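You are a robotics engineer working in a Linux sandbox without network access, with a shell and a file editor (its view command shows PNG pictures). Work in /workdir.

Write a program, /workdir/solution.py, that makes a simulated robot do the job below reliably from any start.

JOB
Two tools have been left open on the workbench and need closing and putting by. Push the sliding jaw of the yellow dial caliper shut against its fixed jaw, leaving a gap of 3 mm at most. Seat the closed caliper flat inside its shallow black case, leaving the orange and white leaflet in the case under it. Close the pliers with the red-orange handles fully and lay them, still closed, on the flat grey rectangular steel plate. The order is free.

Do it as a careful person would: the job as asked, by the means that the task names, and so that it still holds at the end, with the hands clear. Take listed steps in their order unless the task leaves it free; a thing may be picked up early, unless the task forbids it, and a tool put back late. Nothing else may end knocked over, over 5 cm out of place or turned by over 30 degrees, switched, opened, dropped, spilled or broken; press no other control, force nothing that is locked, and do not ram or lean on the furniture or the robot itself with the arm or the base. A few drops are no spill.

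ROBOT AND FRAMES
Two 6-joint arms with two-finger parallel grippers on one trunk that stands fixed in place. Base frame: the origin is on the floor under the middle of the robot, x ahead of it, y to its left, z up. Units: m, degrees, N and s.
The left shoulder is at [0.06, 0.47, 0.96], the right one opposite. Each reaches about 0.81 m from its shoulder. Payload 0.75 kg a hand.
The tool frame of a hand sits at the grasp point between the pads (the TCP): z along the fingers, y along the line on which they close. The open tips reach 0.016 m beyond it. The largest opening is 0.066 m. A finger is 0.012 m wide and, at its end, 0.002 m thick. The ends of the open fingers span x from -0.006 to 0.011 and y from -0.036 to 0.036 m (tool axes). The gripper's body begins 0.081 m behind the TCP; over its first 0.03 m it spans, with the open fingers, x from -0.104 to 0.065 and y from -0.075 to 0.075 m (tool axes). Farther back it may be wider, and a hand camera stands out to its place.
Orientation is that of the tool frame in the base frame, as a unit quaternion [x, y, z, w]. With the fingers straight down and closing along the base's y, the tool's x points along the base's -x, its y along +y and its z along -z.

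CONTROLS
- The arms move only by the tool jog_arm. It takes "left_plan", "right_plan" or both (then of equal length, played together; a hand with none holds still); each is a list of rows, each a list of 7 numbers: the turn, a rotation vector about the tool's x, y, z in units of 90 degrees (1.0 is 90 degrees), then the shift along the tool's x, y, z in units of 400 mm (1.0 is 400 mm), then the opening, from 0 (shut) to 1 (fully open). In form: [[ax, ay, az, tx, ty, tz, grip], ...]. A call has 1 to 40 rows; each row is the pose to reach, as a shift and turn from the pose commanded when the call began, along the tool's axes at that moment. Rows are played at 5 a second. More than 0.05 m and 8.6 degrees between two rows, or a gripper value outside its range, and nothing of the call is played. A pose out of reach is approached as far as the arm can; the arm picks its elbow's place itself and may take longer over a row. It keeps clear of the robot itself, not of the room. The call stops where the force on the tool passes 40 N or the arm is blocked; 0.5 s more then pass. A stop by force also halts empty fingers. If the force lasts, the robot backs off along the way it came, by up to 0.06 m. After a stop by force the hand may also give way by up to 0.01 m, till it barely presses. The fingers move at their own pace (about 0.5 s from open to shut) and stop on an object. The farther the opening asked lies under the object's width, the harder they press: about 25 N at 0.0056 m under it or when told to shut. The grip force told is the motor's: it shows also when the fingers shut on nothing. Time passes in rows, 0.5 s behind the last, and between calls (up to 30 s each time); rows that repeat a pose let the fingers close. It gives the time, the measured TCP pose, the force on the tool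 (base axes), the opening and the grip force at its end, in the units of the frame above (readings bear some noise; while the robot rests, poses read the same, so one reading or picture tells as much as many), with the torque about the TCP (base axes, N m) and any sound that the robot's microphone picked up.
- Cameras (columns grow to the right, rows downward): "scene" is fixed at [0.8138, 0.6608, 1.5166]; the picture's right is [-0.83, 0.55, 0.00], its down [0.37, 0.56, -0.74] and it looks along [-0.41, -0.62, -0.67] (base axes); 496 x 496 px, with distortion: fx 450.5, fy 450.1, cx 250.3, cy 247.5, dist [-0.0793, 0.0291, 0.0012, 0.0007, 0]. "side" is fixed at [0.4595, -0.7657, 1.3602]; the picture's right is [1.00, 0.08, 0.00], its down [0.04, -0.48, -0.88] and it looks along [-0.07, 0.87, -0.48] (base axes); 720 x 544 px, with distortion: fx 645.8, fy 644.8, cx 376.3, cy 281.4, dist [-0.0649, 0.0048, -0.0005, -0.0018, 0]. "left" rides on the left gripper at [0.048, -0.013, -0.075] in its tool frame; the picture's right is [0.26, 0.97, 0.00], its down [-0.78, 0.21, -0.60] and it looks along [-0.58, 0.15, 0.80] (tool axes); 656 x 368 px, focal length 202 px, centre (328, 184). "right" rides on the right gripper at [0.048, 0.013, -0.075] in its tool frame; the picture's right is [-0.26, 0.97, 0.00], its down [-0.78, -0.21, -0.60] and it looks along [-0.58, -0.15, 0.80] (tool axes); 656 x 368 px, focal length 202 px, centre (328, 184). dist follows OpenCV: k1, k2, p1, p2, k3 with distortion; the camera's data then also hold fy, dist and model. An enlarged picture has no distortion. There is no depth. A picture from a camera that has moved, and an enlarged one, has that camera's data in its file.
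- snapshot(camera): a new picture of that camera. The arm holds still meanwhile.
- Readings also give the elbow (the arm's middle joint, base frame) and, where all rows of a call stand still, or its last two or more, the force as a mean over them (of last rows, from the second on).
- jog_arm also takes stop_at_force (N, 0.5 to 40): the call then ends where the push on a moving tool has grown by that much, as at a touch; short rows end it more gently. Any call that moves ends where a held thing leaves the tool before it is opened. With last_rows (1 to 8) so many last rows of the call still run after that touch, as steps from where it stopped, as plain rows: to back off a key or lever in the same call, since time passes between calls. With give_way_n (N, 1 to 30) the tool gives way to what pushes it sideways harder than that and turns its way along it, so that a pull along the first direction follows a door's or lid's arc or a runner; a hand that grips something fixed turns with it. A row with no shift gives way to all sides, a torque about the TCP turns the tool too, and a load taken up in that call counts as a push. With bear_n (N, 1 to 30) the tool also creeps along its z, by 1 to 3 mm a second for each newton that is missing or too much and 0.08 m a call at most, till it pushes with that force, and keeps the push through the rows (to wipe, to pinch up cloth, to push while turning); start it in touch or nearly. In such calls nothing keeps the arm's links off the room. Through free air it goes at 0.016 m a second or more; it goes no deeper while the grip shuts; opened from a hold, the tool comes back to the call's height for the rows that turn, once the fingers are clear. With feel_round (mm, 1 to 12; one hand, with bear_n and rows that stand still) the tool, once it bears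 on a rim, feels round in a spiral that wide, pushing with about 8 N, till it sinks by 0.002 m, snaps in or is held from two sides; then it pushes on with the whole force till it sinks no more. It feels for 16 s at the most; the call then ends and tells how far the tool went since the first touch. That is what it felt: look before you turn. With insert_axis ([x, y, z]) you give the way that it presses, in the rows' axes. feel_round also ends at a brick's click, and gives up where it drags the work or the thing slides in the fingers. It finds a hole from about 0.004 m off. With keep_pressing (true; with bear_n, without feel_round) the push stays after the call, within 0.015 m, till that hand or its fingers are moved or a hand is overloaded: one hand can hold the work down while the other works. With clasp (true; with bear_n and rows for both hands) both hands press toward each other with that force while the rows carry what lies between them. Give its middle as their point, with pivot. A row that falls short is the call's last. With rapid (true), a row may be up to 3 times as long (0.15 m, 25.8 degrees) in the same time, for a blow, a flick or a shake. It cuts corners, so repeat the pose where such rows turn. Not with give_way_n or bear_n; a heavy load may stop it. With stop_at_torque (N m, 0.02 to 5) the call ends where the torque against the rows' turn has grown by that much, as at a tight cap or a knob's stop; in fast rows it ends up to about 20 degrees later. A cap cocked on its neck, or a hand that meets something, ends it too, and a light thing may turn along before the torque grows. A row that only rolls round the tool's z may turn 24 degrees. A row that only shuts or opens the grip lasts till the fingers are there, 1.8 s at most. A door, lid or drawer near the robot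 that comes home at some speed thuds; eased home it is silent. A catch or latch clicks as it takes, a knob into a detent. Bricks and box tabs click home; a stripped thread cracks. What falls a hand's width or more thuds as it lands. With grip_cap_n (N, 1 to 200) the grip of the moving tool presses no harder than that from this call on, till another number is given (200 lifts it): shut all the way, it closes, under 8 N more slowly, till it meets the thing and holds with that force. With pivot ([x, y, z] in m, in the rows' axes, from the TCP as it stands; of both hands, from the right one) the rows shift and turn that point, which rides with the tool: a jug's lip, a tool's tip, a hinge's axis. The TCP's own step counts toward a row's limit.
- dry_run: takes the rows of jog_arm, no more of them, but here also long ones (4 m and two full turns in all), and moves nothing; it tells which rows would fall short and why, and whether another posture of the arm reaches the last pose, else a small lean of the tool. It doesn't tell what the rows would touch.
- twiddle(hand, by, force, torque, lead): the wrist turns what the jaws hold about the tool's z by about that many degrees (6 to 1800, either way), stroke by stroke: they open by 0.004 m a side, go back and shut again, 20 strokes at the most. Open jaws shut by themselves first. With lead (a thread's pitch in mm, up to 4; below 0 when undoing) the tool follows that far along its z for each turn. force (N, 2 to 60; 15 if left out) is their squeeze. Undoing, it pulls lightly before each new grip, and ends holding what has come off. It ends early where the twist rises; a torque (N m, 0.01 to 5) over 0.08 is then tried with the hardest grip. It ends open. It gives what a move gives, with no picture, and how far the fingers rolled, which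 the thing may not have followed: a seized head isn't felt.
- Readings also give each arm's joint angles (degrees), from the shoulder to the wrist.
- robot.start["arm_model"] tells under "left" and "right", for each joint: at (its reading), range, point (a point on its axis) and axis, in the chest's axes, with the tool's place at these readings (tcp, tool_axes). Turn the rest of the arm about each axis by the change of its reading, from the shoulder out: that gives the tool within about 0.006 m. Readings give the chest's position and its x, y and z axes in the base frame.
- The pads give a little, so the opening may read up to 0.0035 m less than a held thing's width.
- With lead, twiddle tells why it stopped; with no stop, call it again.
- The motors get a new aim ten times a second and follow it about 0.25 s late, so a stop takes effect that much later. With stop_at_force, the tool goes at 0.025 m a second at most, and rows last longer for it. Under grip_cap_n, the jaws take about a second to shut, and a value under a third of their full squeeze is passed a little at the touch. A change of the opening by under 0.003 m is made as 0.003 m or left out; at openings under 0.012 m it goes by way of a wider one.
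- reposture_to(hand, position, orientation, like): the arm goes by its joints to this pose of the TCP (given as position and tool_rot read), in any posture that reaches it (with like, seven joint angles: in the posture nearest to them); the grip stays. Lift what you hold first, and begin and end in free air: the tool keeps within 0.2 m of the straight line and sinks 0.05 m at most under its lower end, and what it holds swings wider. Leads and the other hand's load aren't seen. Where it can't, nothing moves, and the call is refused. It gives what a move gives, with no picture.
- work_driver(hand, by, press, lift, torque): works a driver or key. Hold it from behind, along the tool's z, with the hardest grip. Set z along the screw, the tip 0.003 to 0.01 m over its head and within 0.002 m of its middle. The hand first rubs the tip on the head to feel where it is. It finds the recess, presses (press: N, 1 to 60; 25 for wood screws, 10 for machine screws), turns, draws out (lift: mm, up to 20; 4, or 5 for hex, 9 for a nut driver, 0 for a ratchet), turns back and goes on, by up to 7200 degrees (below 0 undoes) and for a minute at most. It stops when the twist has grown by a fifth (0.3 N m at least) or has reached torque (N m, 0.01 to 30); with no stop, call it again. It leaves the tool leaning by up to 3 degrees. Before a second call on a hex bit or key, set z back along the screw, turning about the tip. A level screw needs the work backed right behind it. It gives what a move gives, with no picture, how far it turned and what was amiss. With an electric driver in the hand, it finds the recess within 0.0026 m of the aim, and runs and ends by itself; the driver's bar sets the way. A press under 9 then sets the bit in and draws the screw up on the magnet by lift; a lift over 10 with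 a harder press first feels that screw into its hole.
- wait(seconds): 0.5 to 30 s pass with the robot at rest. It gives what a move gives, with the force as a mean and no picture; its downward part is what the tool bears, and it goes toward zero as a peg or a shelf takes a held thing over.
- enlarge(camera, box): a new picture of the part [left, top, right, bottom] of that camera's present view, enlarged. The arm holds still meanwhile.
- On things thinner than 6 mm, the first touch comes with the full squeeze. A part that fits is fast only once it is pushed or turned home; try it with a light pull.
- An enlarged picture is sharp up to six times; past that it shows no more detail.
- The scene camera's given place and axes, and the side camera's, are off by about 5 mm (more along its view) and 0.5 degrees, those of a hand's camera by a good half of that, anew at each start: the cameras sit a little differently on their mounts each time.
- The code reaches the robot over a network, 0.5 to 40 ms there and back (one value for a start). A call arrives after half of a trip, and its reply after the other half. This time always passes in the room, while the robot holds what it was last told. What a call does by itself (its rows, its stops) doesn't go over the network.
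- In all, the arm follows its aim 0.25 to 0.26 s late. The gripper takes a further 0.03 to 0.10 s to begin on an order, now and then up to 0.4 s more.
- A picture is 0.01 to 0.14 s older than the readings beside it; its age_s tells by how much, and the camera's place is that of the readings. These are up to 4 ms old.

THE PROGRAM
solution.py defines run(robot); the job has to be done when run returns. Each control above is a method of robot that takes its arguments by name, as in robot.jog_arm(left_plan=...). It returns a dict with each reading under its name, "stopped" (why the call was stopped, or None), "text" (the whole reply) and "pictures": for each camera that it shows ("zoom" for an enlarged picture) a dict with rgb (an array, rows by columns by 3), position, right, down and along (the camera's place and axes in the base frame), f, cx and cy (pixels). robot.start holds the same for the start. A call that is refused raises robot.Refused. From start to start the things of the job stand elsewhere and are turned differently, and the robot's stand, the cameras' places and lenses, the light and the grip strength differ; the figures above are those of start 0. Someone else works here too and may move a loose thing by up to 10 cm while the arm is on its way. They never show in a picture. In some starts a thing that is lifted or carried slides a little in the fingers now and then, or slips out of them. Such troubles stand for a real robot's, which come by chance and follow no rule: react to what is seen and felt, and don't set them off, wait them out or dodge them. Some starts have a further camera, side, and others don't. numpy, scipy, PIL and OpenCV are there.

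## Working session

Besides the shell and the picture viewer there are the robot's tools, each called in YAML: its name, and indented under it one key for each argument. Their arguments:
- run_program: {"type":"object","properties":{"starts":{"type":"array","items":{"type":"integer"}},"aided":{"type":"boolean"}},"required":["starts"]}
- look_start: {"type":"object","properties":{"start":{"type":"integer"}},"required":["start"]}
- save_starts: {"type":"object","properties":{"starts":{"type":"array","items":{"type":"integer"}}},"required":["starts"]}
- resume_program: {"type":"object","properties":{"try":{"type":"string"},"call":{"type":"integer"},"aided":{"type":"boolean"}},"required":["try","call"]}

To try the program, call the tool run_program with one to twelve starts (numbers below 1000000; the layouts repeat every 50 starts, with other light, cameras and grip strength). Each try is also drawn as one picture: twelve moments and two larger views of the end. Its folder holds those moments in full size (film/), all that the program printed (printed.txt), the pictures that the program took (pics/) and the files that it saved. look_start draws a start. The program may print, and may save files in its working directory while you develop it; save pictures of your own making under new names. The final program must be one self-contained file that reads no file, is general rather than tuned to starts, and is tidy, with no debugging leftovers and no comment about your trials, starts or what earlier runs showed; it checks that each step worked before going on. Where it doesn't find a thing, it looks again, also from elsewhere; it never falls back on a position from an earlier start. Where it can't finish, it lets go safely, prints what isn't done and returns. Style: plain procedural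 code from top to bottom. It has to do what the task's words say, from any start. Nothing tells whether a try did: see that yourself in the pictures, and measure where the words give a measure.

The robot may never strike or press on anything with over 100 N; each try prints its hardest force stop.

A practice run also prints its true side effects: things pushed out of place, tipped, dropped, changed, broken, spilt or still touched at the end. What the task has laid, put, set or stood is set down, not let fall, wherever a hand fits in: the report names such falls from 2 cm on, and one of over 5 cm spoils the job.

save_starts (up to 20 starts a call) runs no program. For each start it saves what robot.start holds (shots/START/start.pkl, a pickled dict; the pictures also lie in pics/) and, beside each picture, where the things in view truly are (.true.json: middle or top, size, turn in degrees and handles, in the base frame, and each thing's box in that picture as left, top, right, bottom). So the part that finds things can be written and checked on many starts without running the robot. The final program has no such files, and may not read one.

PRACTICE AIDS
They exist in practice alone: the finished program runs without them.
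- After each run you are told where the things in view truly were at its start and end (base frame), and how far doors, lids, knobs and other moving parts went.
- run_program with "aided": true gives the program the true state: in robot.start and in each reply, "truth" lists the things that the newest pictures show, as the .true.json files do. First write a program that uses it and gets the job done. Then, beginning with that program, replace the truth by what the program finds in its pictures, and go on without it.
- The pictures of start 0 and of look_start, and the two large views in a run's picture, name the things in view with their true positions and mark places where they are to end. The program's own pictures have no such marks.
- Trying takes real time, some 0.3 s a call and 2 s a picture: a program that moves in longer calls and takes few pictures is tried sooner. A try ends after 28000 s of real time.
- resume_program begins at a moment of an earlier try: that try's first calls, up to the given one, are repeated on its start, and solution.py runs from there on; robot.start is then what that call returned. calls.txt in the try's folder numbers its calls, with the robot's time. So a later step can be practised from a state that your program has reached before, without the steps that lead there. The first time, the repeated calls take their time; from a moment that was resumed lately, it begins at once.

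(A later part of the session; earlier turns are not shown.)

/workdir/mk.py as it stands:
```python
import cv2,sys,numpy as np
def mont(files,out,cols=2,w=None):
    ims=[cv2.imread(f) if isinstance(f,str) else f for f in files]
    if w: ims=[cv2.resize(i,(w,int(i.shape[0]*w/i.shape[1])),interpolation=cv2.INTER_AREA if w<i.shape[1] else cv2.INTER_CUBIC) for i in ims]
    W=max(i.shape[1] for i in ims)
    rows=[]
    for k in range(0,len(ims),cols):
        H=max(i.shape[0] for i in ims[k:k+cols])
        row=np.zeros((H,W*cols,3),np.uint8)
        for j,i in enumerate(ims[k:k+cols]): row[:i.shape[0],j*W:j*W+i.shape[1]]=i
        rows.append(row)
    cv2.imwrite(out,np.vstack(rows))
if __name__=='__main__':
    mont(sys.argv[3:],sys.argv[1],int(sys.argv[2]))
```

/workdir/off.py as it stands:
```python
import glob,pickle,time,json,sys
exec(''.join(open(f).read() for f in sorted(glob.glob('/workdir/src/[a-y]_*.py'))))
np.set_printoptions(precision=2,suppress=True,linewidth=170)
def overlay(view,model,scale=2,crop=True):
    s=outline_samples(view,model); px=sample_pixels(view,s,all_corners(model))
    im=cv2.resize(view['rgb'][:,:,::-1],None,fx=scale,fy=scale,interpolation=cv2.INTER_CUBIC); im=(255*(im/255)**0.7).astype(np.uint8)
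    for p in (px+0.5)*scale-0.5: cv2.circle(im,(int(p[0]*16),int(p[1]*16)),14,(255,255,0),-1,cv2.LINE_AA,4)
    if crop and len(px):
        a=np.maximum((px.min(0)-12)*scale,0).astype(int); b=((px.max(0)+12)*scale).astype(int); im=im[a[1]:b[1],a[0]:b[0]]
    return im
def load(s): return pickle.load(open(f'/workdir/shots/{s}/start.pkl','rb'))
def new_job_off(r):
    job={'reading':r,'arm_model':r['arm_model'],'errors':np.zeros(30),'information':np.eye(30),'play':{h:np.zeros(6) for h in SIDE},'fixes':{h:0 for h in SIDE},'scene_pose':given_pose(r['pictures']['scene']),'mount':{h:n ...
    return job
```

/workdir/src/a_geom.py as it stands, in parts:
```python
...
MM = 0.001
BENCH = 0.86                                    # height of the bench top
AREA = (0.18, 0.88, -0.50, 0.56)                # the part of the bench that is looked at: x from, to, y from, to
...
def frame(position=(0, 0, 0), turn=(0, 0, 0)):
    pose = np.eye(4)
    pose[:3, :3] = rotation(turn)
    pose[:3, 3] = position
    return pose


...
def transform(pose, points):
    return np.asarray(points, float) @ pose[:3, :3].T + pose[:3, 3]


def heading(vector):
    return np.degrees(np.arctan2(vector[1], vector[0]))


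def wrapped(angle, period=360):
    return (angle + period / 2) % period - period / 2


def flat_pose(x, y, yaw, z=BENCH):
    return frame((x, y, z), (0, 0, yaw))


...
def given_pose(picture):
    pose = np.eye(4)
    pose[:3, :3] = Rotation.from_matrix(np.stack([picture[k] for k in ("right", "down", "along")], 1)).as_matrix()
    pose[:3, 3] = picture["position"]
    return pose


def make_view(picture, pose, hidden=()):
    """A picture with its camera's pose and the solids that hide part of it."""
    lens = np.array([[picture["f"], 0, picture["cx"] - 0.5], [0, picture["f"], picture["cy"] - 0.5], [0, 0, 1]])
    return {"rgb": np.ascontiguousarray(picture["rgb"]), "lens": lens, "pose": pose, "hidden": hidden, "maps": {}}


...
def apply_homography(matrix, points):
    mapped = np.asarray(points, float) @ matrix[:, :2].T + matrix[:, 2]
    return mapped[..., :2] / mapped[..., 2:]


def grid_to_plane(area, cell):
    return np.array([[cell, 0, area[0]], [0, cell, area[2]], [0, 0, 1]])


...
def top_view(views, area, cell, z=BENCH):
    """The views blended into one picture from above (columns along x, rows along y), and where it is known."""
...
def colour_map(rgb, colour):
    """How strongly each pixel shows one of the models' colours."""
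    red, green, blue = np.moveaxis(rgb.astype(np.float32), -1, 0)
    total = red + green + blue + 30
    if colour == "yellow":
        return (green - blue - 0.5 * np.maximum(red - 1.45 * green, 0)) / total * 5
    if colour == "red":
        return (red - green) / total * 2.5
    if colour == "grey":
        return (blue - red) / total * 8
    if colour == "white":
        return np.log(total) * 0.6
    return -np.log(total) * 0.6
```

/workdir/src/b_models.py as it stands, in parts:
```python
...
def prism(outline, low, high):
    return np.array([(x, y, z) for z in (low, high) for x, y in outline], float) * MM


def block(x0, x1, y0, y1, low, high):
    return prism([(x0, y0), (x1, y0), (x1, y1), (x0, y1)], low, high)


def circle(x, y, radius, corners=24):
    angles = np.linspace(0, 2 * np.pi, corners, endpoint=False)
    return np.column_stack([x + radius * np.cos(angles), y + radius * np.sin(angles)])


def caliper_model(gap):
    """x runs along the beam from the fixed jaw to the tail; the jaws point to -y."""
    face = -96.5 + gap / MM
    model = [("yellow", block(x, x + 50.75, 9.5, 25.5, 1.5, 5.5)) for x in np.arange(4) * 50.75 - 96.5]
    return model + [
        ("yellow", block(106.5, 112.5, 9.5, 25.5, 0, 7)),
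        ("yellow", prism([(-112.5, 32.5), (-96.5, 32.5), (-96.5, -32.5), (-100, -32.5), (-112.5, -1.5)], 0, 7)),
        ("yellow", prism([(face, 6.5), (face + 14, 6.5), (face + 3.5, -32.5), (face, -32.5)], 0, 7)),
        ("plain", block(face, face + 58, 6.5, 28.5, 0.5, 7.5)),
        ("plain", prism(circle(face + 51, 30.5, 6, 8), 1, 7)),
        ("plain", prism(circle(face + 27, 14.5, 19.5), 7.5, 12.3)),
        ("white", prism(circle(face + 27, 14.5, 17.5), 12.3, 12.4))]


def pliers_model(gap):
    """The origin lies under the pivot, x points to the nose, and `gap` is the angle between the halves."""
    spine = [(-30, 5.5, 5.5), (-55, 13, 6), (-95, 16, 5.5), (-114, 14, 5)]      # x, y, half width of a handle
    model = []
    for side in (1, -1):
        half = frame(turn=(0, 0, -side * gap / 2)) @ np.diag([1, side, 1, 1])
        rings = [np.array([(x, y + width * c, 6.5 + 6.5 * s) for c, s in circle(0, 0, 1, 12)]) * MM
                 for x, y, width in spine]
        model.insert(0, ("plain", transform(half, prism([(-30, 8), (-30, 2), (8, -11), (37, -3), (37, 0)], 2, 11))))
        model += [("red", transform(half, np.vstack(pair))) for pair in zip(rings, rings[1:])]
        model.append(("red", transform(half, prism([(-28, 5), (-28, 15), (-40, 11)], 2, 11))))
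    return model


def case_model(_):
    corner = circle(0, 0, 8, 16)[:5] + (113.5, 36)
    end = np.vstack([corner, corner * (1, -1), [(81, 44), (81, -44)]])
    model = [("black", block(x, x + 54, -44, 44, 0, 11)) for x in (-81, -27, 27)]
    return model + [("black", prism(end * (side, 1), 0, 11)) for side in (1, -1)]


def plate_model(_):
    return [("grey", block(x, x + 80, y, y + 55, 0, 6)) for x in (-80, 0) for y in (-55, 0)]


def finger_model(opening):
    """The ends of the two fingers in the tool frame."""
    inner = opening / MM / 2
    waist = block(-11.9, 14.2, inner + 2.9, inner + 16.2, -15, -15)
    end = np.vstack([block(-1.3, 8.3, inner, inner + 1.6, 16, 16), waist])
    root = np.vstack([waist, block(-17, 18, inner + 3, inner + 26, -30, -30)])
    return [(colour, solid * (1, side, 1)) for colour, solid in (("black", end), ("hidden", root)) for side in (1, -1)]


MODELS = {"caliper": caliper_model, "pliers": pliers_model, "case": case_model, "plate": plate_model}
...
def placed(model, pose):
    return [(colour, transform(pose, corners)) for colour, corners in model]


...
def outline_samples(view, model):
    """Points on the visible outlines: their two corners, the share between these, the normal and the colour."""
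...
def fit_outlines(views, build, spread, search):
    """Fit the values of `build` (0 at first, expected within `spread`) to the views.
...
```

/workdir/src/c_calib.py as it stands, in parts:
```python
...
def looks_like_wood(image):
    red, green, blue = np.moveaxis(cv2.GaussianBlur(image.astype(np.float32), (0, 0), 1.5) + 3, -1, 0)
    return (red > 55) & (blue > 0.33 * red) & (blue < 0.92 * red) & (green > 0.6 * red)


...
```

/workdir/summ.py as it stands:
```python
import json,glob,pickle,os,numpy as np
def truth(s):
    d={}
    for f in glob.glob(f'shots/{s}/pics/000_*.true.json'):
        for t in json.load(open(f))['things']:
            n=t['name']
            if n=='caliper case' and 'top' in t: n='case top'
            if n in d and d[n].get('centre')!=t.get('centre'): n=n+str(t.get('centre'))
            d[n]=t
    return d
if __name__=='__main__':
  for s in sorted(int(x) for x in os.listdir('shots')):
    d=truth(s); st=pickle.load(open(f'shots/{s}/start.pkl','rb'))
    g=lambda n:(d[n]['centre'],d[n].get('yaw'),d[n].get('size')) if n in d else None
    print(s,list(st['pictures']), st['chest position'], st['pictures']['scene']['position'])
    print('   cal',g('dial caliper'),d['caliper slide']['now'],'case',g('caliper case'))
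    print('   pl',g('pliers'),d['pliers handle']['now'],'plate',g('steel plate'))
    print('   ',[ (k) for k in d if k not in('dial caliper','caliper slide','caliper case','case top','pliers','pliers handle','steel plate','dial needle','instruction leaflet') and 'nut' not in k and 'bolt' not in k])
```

View /workdir/v/a.png

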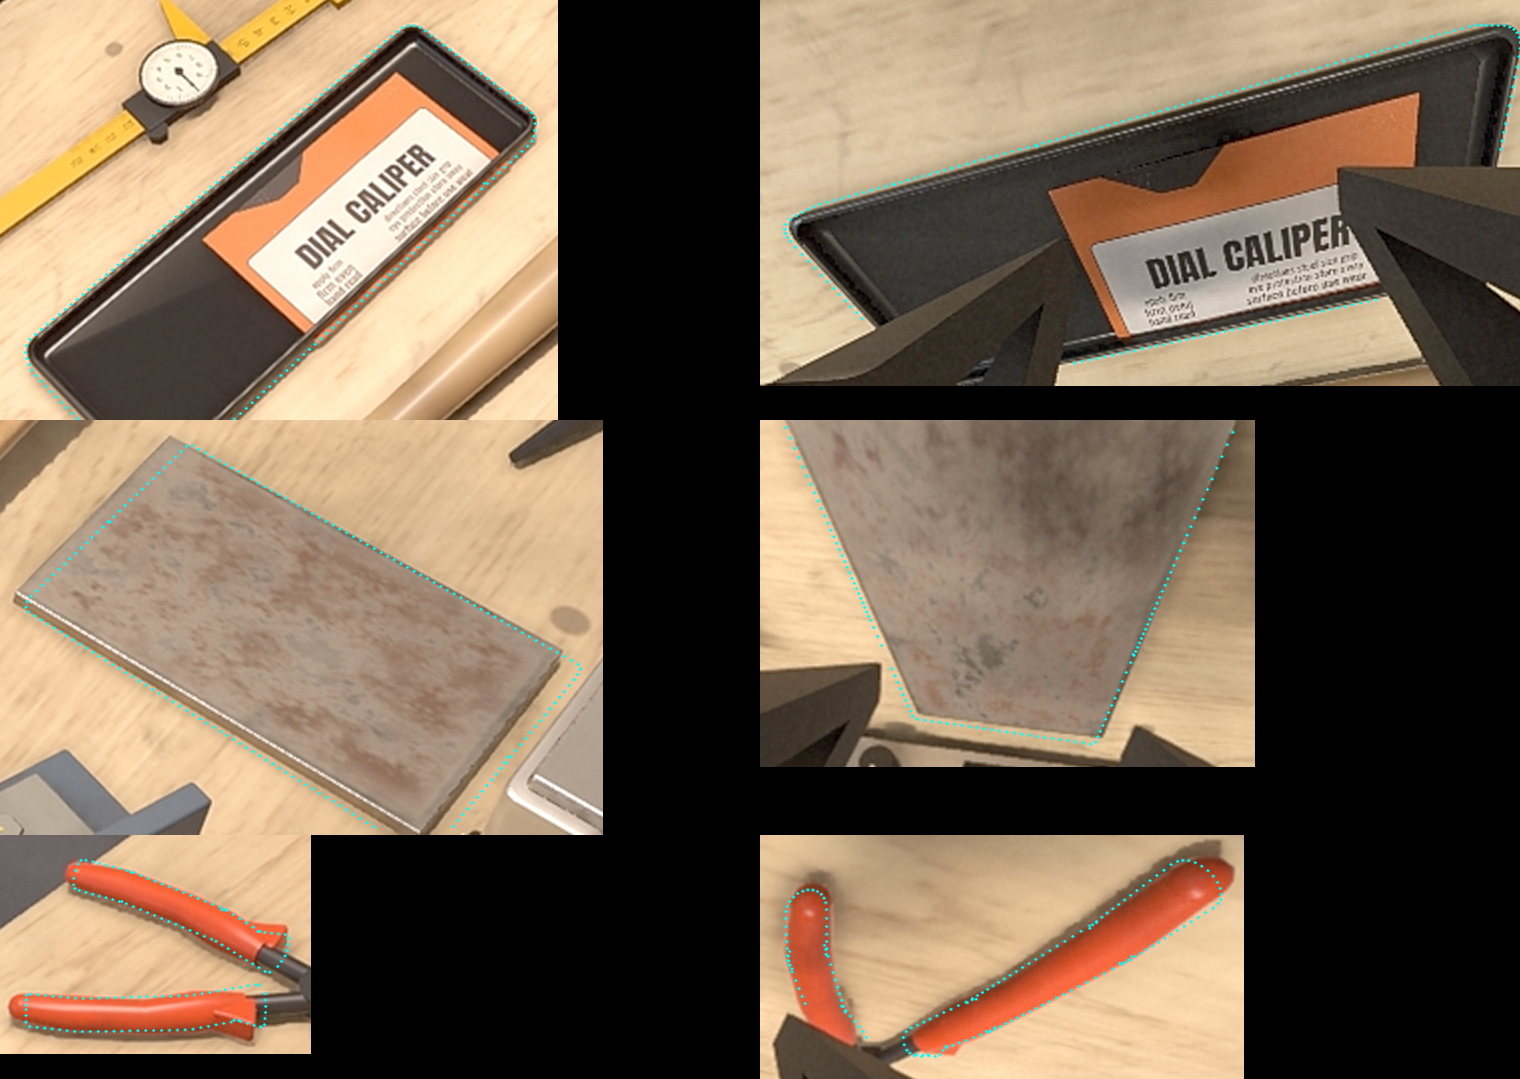

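```bash
cd /workdir; cat > t_shape2.py <<'E'
from off import *
from mk import mont
OUT=pickle.load(open('views.pkl','rb'))
def rel(n):
    return [dict(v,pose=np.linalg.inv(G[n]['pose'])@v['pose'],hidden=[transform(np.linalg.inv(G[n]['pose']),s) for s in v['hidden']]) for SV,V,G in OUT.values() for v in SV+V if len(outline_samples(v,placed(MODELS[n](G[n]['gap']),G[n]['pose']))['share'])>50]
def joint(n,model,P,sp,its=3):
    V=rel(n); P=np.array(P,float)
    for it in range(its):
        W=[]
        for v in V:
            x,sh,_=fit_outlines([v],lambda x:placed(model(P),flat_pose(x[0],x[1],x[2],0)),[.003,.003,1],.004)
            T=np.linalg.inv(flat_pose(*x,0)); W.append(dict(v,pose=T@v['pose'],hidden=[transform(T,s) for s in v['hidden']]))
        d,sh,_=fit_outlines(W,lambda x:model(P+x),sp,.004 if it<2 else .002); P=P+d; V=W
    print(n,len(V),P.round(1).tolist(),sh); return P,V
def pl(P,gap=30):
    spine=P[:24].reshape(6,4); model=[]
    for side in (1,-1):
        half = frame(turn=(0, 0, -side * gap / 2)) @ np.diag([1, side, 1, 1])
        rings = [np.array([(x, y + w * c, 6.5 + h * s) for c, s in circle(0, 0, 1, 12)]) * MM for x, y, w,h in spine]
        model += [("red", transform(half, np.vstack(pair))) for pair in zip(rings, rings[1:])]
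        model.append(("red", transform(half, prism([(P[24], 6), (P[25], P[26]), (P[27], P[28])], 6.5-P[29], 6.5+P[29]))))
        model.insert(0,("black",transform(half,prism([(0,0),(P[30],0),(P[30],-P[31]),(P[32],-P[33]),(0,-P[34])],6.5-P[35],6.5+P[35]))))
        model.insert(0,("plain",transform(half,block(-32,0,-3,9,2,11))))
    return model
P,V=joint('pliers',pl,[-31,5.5,4.5,5, -42,8,5.5,6, -62,13,6,6.5, -90,15,5.5,6, -112,13.5,4.5,5, -117,13,2,2, -31,-29,16,-42,12,4, 37,3,10,11,10,4.5],[3,3,2,2]+[.01,3,2,2]*4+[3,3,1,1]+[3]*12,5)
n=[len(outline_samples(v,pl(P))['share']) for v in V]; ims=[overlay(V[i],pl(P),2)[:400,:500] for i in np.argsort(n)[::-1][:3]]
def cal(P):
    face=-96.5+60
    model = [("yellow", block(x, x + 50.75, P[0], P[1], 1.5, P[2])) for x in np.arange(4) * 50.75 - 96.5]
    return model + [
        ("yellow", block(106.5, P[3], P[0], P[1], 0, P[4])),
        ("yellow", prism([(P[5], P[6]), (-96.5, P[6]), (-96.5, P[7]), (P[8], P[7]), (P[5], P[9])], 0, P[4])),
        ("yellow", prism([(face, 6.5), (face + P[10], 6.5), (face + P[11], P[7]), (face, P[7])], P[22], P[12])),
        ("plain", block(face+P[20], face + P[13], P[21], 28.5, 0.5, P[14])),
        ("plain", prism(circle(face + 51, 30.5, 6, 8), 1, 7)),
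        ("plain", prism(circle(face + P[15], P[16], P[19]), P[14], P[17]-.1)),
        ("white", prism(circle(face + P[15], P[16], P[18]), P[17]-.1, P[17]))]
P,V=joint('caliper',cal,[9.5,25.5,5.5,112.5,7,-112.5,32.5,-32.5,-100,-1.5,14,3.5,7,58,7.5,27,14.5,12.4,17.5,19.5,0,6.5,0],[1.]*19+[.01]*4)
n=[len(outline_samples(v,cal(P))['share']) for v in V]; ims+=[overlay(V[i],cal(P),1.5)[:400,:500] for i in np.argsort(n)[::-1][:3]]
def case(P):
    corner = circle(0, 0, P[2], 16)[:5] + (P[0]-P[2], P[1]-P[2])
    end = np.vstack([corner, corner * (1, -1), [(81, P[1]), (81, -P[1])]])
    return [("black", block(x, x + 54, -P[1], P[1], P[3], P[4])) for x in (-81, -27, 27)] + [("black", prism(end * (side, 1), P[3], P[4])) for side in (1, -1)]
P,V=joint('case',case,[121.5,44,8,4,11],[1,1,2,3,1])
mont(ims,'v/a.png',3)
E
time python3 t_shape2.py
```

```text
pliers 29 [-29.6, 12.8, 10.2, 5.9, -42.0, 9.6, 7.2, 6.8, -62.0, 13.2, 6.3, 6.1, -90.0, 13.3, 6.1, 6.1, -112.0, 10.2, 4.9, 4.9, -115.9, 9.8, 2.8, 2.7, -28.1, -29.0, 20.7, -45.8, 13.7, 4.2, 36.2, 3.7, 11.8, 11.4, 11.1, 2.8] 0.9102424
caliper 32 [9.7, 25.1, 5.1, 111.8, 6.4, -112.5, 31.9, -32.0, -100.7, -0.4, 16.3, 3.5, 6.5, 58.0, 7.5, 25.9, 14.6, 12.1, 18.4, 19.5, 0.0, 6.5, 0.0] 0.9569469
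case 32 [121.6, 44.0, 8.7, 4.0, 10.7] 0.81209147
real	0m12.769s
user	0m16.049s
sys	0m0.235s
```

View /workdir/v/a.png

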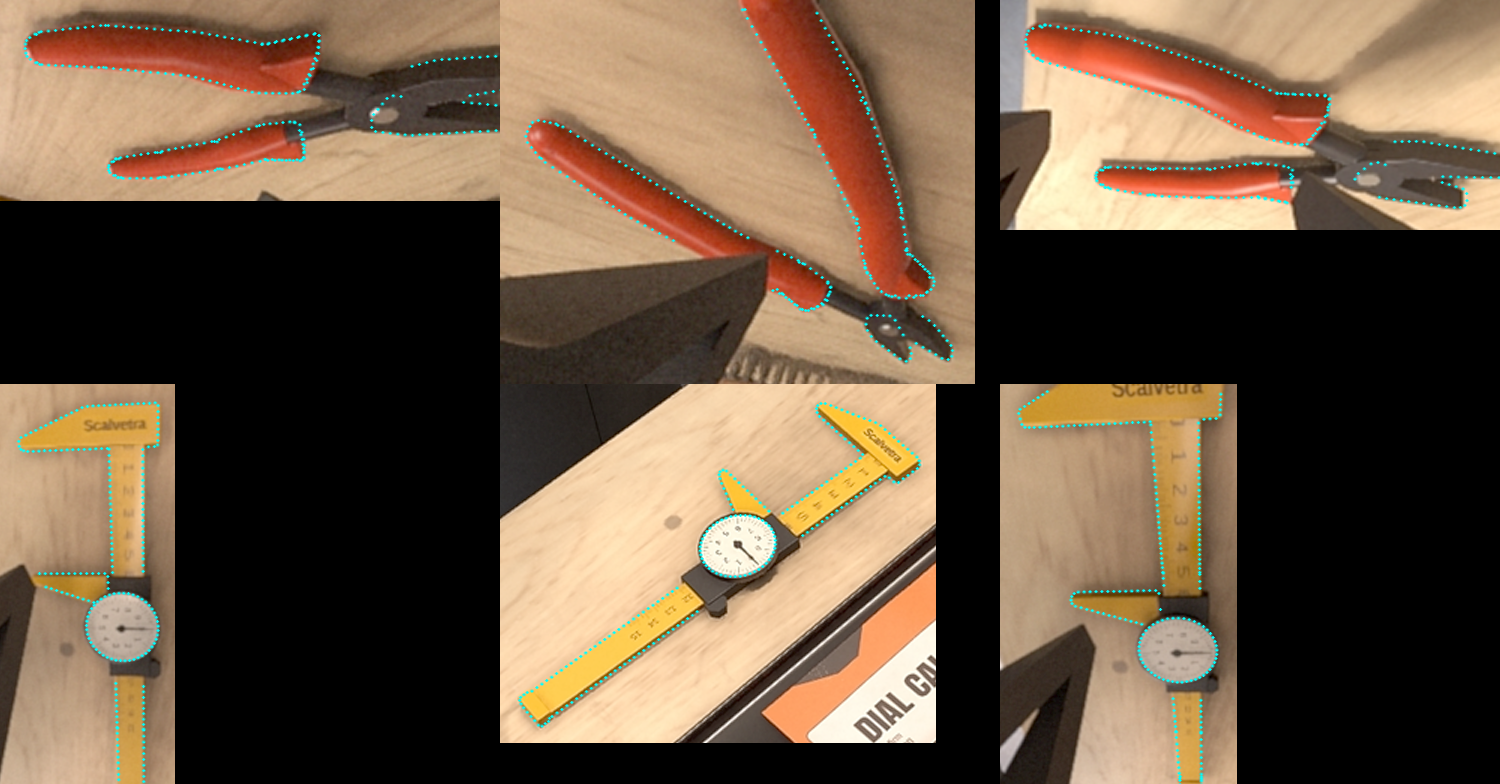

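```bash
cd /workdir; python3 - <<'E'
s=open('src/b_models.py').read()
a=s.index('def caliper_model'); b=s.index('def finger_model')
s=s[:a]+'''def caliper_model(gap):
    """x runs along the beam from the fixed jaw to the tail; the jaws point to -y."""
    face = -96.5 + gap / MM
    model = [("yellow", block(x, x + 50.75, 9.6, 25.2, 1.5, 5.1)) for x in np.arange(4) * 50.75 - 96.5]
    return model + [
        ("yellow", block(106.5, 112, 9.6, 25.2, 0, 6.5)),
        ("yellow", prism([(-112.5, 32), (-96.5, 32), (-96.5, -32), (-100.6, -32), (-112.5, -0.4)], 0, 6.5)),
        ("yellow", prism([(face, 6.5), (face + 16.3, 6.5), (face + 3.5, -32), (face, -32)], 0, 6.5)),
        ("plain", block(face, face + 58, 6.5, 28.5, 0.5, 7.5)),
        ("plain", prism(circle(face + 51, 30.5, 6, 8), 1, 7)),
        ("plain", prism(circle(face + 26, 14.6, 20), 7.5, 12)),
        ("white", prism(circle(face + 26, 14.6, 18.4), 12, 12.1))]


def pliers_model(gap):
    """The origin lies under the pivot, x points to the nose, and `gap` is the angle between the halves."""
    spine = [(-28.5, 8.5, 5.9), (-42, 9.6, 7), (-62, 13.2, 6.2), (-90, 13.3, 6.1), (-112, 10.2, 4.9), (-116, 9.8, 2.7)]
    rings = [np.array([(x, y + radius * c, 6.5 + radius * s) for c, s in circle(0, 0, 1, 12)]) * MM
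             for x, y, radius in spine]
    steel, handles = [], []
    for side in (1, -1):
        half = frame(turn=(0, 0, -side * gap / 2)) @ np.diag([1, side, 1, 1])
        jaw = prism([(0, 0), (36.2, 0), (36.2, -3.7), (11.8, -11.4), (0, -11.1)], 3, 10)
        steel += [("plain", transform(half, solid)) for solid in (jaw, block(-29, 0, -3, 10, 2, 11))]
        guard = prism([(-28.3, 8), (-29, 21), (-45.8, 13.7)], 2.3, 10.7)
        handles += [("red", transform(half, solid)) for solid in [*map(np.vstack, zip(rings, rings[1:])), guard]]
    return steel + handles


def case_model(_):
    corner = circle(0, 0, 8.5, 16)[:5] + (113, 35.5)
    end = np.vstack([corner, corner * (1, -1), [(81, 44), (81, -44)]])
    solids = [block(x, x + 54, -44, 44, 10, 10.7) for x in (-81, -27, 27)]
    solids += [prism(end * (side, 1), 10, 10.7) for side in (1, -1)]
    walls = [("hidden", block(x, x + 48, -43.5, 43.5, 0, 0)) for x in np.arange(5) * 48 - 120]
    return [("black", solid) for solid in solids]


def plate_model(_):
    return [("grey", block(x, x + 80, y, y + 55, 5.5, 6)) for x in (-80, 0) for y in (-55, 0)]


'''+s[b:]
s=s.replace('''    walls = [("hidden", block(x, x + 48, -43.5, 43.5, 0, 0)) for x in np.arange(5) * 48 - 120]
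''','').replace("44, 10, 10.7","44, 4, 10.7").replace("1), 10, 10.7","1), 4, 10.7")
open('src/b_models.py','w').write(s)
s=open('src/a_geom.py').read()
s=s.replace('''        return (blue - red) / total * 8
''','''        return (blue - red) / total * 5 + 0.6 * np.abs(np.log(total / np.percentile(total, 65)))
''')
open('src/a_geom.py','w').write(s)
E
cat > src/d_find.py <<'E'
# ---------------------------------------------------------------- finding things on the bench

SEARCH_CELL = 2 * MM
GAPS = {"caliper": (0.06, 0.03, 0.0), "pliers": (30, 15, 0), "case": (0,), "plate": (0,)}
SURE = {"caliper": 0.6, "pliers": 0.6, "case": 0.5, "plate": 0.5}       # share of an outline that has to match


def likeness(image, known, name):
    """From 0 to 1: how much each cell of a top view stands out from the wood in the way that the thing does."""
    wood = np.median(image[known & looks_like_wood(image)], axis=0)

    def above_wood(colour, full):
        return np.clip((colour_map(image, colour) - colour_map(wood, colour)) / full, 0, 1)

    if name == "caliper":
        return above_wood("yellow", 0.4)
    if name == "pliers":
        return above_wood("red", 0.7)
    red, _, blue = np.moveaxis(image / wood, -1, 0)
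    bluer = np.log((blue + 0.02) / (red + 0.02))
    if name == "case":
        return np.maximum(np.clip(bluer / 0.35, 0, 1), np.maximum(above_wood("red", 0.4), above_wood("black", 0.7)))
    return np.clip(bluer / 0.2, 0, 1) * np.clip(2.4 - 3 * bluer, 0, 1) * np.clip(red / 0.15 - 1, 0, 1)


def stencil(name, gap, yaw):
    """Weights that give the mean likeness on the thing less the mean likeness round it."""
    half = int(0.14 / SEARCH_CELL)
    shape, body = np.zeros((2, 2 * half + 1, 2 * half + 1), np.uint8)
    for colour, corners in placed(MODELS[name](gap), flat_pose(0, 0, yaw)):
        hull = cv2.convexHull(np.round((corners[:, :2] / SEARCH_CELL + half) * 16).astype(np.int32))
        cv2.fillConvexPoly(shape, hull, int(colour not in ("plain", "white")), shift=4)
        cv2.fillConvexPoly(body, hull, 1, shift=4)
    round_it = cv2.dilate(body, np.ones((11, 11))) - cv2.dilate(shape, np.ones((3, 3))) > 0
    return (shape / shape.sum() - round_it / round_it.sum()).astype(np.float32)


def likely_places(views, name, count=4):
    """The best few guesses at where a thing lies."""
    image, known = top_view(views, AREA, SEARCH_CELL, BENCH + 6 * MM)
    if not np.any(known & looks_like_wood(image)):
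        return []
    like = (likeness(image, known, name) * known).astype(np.float32)
    found = []
    for gap in GAPS[name]:
        for yaw in np.arange(0, 180 if name in ("case", "plate") else 360, 4.0):
            scores = cv2.filter2D(like, -1, stencil(name, gap, yaw), borderType=cv2.BORDER_CONSTANT)
            for _ in range(2):
                _, score, _, cell = cv2.minMaxLoc(scores)
                cv2.circle(scores, cell, 25, 0, -1)
                x, y = apply_homography(grid_to_plane(AREA, SEARCH_CELL), cell)
                found.append({"pose": flat_pose(x, y, yaw), "gap": gap, "score": score})
    best = []
    for guess in sorted(found, key=lambda g: -g["score"]):
        if len(best) < count and guess["score"] > 0.12 and not any(alike(guess, other, name) for other in best):
            best.append(guess)
    return best


def alike(one, other, name, distance=0.015, angle=15):
    period = 180 if name in ("case", "plate") else 360
    return (np.linalg.norm((one["pose"] - other["pose"])[:2, 3]) < distance
            and abs(wrapped(heading(one["pose"][:, 0]) - heading(other["pose"][:, 0]), period)) < angle)


E
cat > t_find.py <<'E'
from off import *
from summ import truth
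def undist(c):
    K=np.array([[c['f'],0,c['cx']-.5],[0,c['fy'],c['cy']-.5],[0,0,1]]); K2=K.copy();K2[1,1]=c['f']
    return dict(c,rgb=cv2.undistort(c['rgb'],K,np.array(c['dist']),None,K2))
N={'caliper':'dial caliper','case':'caliper case','plate':'steel plate','pliers':'pliers'}
for s in range(40):
    r=load(s); T=truth(s); c=undist(r['pictures'][sys.argv[1]]); v=make_view(c,given_pose(c)); line=f'{s:2d} '
    for n in N:
        L=likely_places([v],n); 
        if N[n] not in T: line+=f' | {n} notruth {L[0]["score"]:.2f}'; continue
        t=T[N[n]]; P=flat_pose(*t['centre'][:2],t['yaw'])
        if n=='pliers': P=flat_pose(*T['pliers handle']['pivot'][:2],t['yaw']-15)
        k=[i for i,g in enumerate(L) if alike(g,{'pose':P},n,0.03,10)]
        oth=[g['score'] for g in L if not alike(g,{'pose':P},n,0.07,200)]
        line+=f' | {n[:3]} {k[0] if k else "X"} {L[0]["score"]:.2f} {max(oth+[0]):.2f}'
    print(line)
E
time python3 t_find.py scene
```

```text
 0  | cal 0 0.65 0.00 | cas X 0.49 0.49 | pla 1 0.70 0.70 | pli 0 0.78 0.44
 1  | cal 0 0.91 0.00 | cas 0 0.68 0.51 | pla 1 0.72 0.72 | pli 0 0.88 0.00
 2  | cal 0 0.88 0.00 | cas 0 0.74 0.57 | pla 0 0.69 0.54 | pli 0 0.88 0.50
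 3  | cal 0 0.88 0.00 | cas 0 0.68 0.54 | pla 0 0.72 0.58 | pli 0 0.81 0.50
 4  | cal 0 0.87 0.00 | cas 0 0.73 0.58 | pla 0 0.69 0.67 | pli 0 0.84 0.49
 5  | cal 0 0.80 0.00 | cas 0 0.57 0.54 | pla 1 0.69 0.69 | pli 0 0.66 0.00
 6  | cal 0 0.86 0.00 | cas 0 0.72 0.67 | pla 1 0.73 0.73 | pli 0 0.84 0.00
 7  | cal 0 0.77 0.00 | case notruth 0.67 | pla 1 0.66 0.66 | pli 0 0.74 0.00
 8  | cal 0 0.83 0.00 | cas 0 0.67 0.56 | pla 0 0.73 0.68 | pli 0 0.83 0.46
 9  | cal 0 0.88 0.59 | cas 0 0.71 0.51 | pla 0 0.76 0.51 | pli 0 0.91 0.50
10  | cal 0 0.87 0.55 | cas 0 0.65 0.50 | pla 0 0.66 0.60 | pli 0 0.82 0.48
11  | cal 0 0.85 0.00 | cas 0 0.67 0.60 | pla 0 0.72 0.72 | pli 0 0.83 0.50
12  | cal 0 0.88 0.00 | cas 0 0.70 0.60 | pla 0 0.73 0.63 | pli 0 0.80 0.45
13  | cal 0 0.90 0.00 | cas 0 0.76 0.49 | pla 1 0.57 0.57 | pli 0 0.82 0.47
14  | cal 0 0.82 0.00 | cas 0 0.70 0.61 | pla X 0.57 0.57 | pli 0 0.89 0.51
15  | cal 0 0.87 0.57 | cas 0 0.70 0.50 | pla 0 0.65 0.64 | pli 0 0.84 0.46
16  | cal 0 0.90 0.00 | cas 0 0.70 0.48 | pla 0 0.68 0.51 | pli 0 0.90 0.51
17  | cal 0 0.85 0.52 | cas 0 0.67 0.58 | pla X 0.67 0.67 | pli 0 0.86 0.50
18  | cal 0 0.72 0.00 | cas 0 0.65 0.49 | pla 0 0.64 0.55 | pli 0 0.84 0.47
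19  | cal 0 0.89 0.00 | cas 0 0.71 0.46 | pla 0 0.63 0.56 | pli 0 0.81 0.45
20  | cal 0 0.90 0.00 | cas 0 0.78 0.58 | pla 1 0.73 0.73 | pli 0 0.80 0.00
21  | cal 0 0.90 0.00 | cas 0 0.67 0.59 | pla 0 0.73 0.58 | pli 0 0.83 0.47
22  | cal 0 0.64 0.42 | cas X 0.55 0.55 | pla 1 0.75 0.75 | pli 0 0.81 0.44
23  | cal 0 0.91 0.00 | cas 0 0.69 0.49 | pla 0 0.66 0.66 | pli 0 0.83 0.52
24  | cal 0 0.83 0.00 | cas 1 0.72 0.72 | pla X 0.75 0.75 | pli 0 0.81 0.00
25  | cal 0 0.92 0.00 | cas 0 0.69 0.53 | pla 1 0.73 0.73 | pli 0 0.81 0.46
26  | cal 0 0.79 0.50 | cas 0 0.80 0.70 | pla 1 0.71 0.71 | pli 0 0.77 0.00
27  | cal 0 0.85 0.00 | cas 1 0.70 0.70 | pla 1 0.69 0.69 | pli 0 0.81 0.48
28  | cal 0 0.75 0.46 | cas 0 0.63 0.50 | pla 0 0.70 0.52 | pli 0 0.81 0.44
29  | cal 0 0.88 0.00 | cas 0 0.73 0.51 | pla 0 0.69 0.68 | pli 0 0.88 0.48
30  | cal 0 0.92 0.55 | cas 0 0.63 0.52 | pla 0 0.72 0.56 | pli 0 0.83 0.47
31  | cal 0 0.86 0.00 | cas 0 0.72 0.59 | pla X 0.65 0.65 | pli 0 0.82 0.52
32  | cal 0 0.89 0.00 | cas 0 0.69 0.51 | pla 2 0.74 0.74 | pli 0 0.79 0.46
33  | cal 0 0.76 0.51 | cas 1 0.59 0.59 | pla 0 0.66 0.64 | pli 0 0.88 0.47
34  | cal 0 0.79 0.52 | case notruth 0.66 | pla 0 0.63 0.56 | pli 0 0.89 0.50
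35  | cal 0 0.89 0.00 | cas 0 0.72 0.51 | pla 0 0.74 0.56 | pli 0 0.84 0.00
36  | cal 0 0.82 0.00 | cas 0 0.73 0.63 | pla 0 0.76 0.65 | pli 0 0.84 0.00
37  | cal 0 0.93 0.54 | case notruth 0.74 | pla 0 0.79 0.57 | pli 0 0.86 0.52
38  | cal 0 0.91 0.00 | cas 1 0.67 0.67 | pla 0 0.74 0.68 | pli 0 0.82 0.00
39  | cal 0 0.82 0.00 | cas 0 0.69 0.61 | pla 0 0.67 0.65 | pli 0 0.82 0.48
real	2m31.195s
user	2m30.349s
sys	0m0.686s
```

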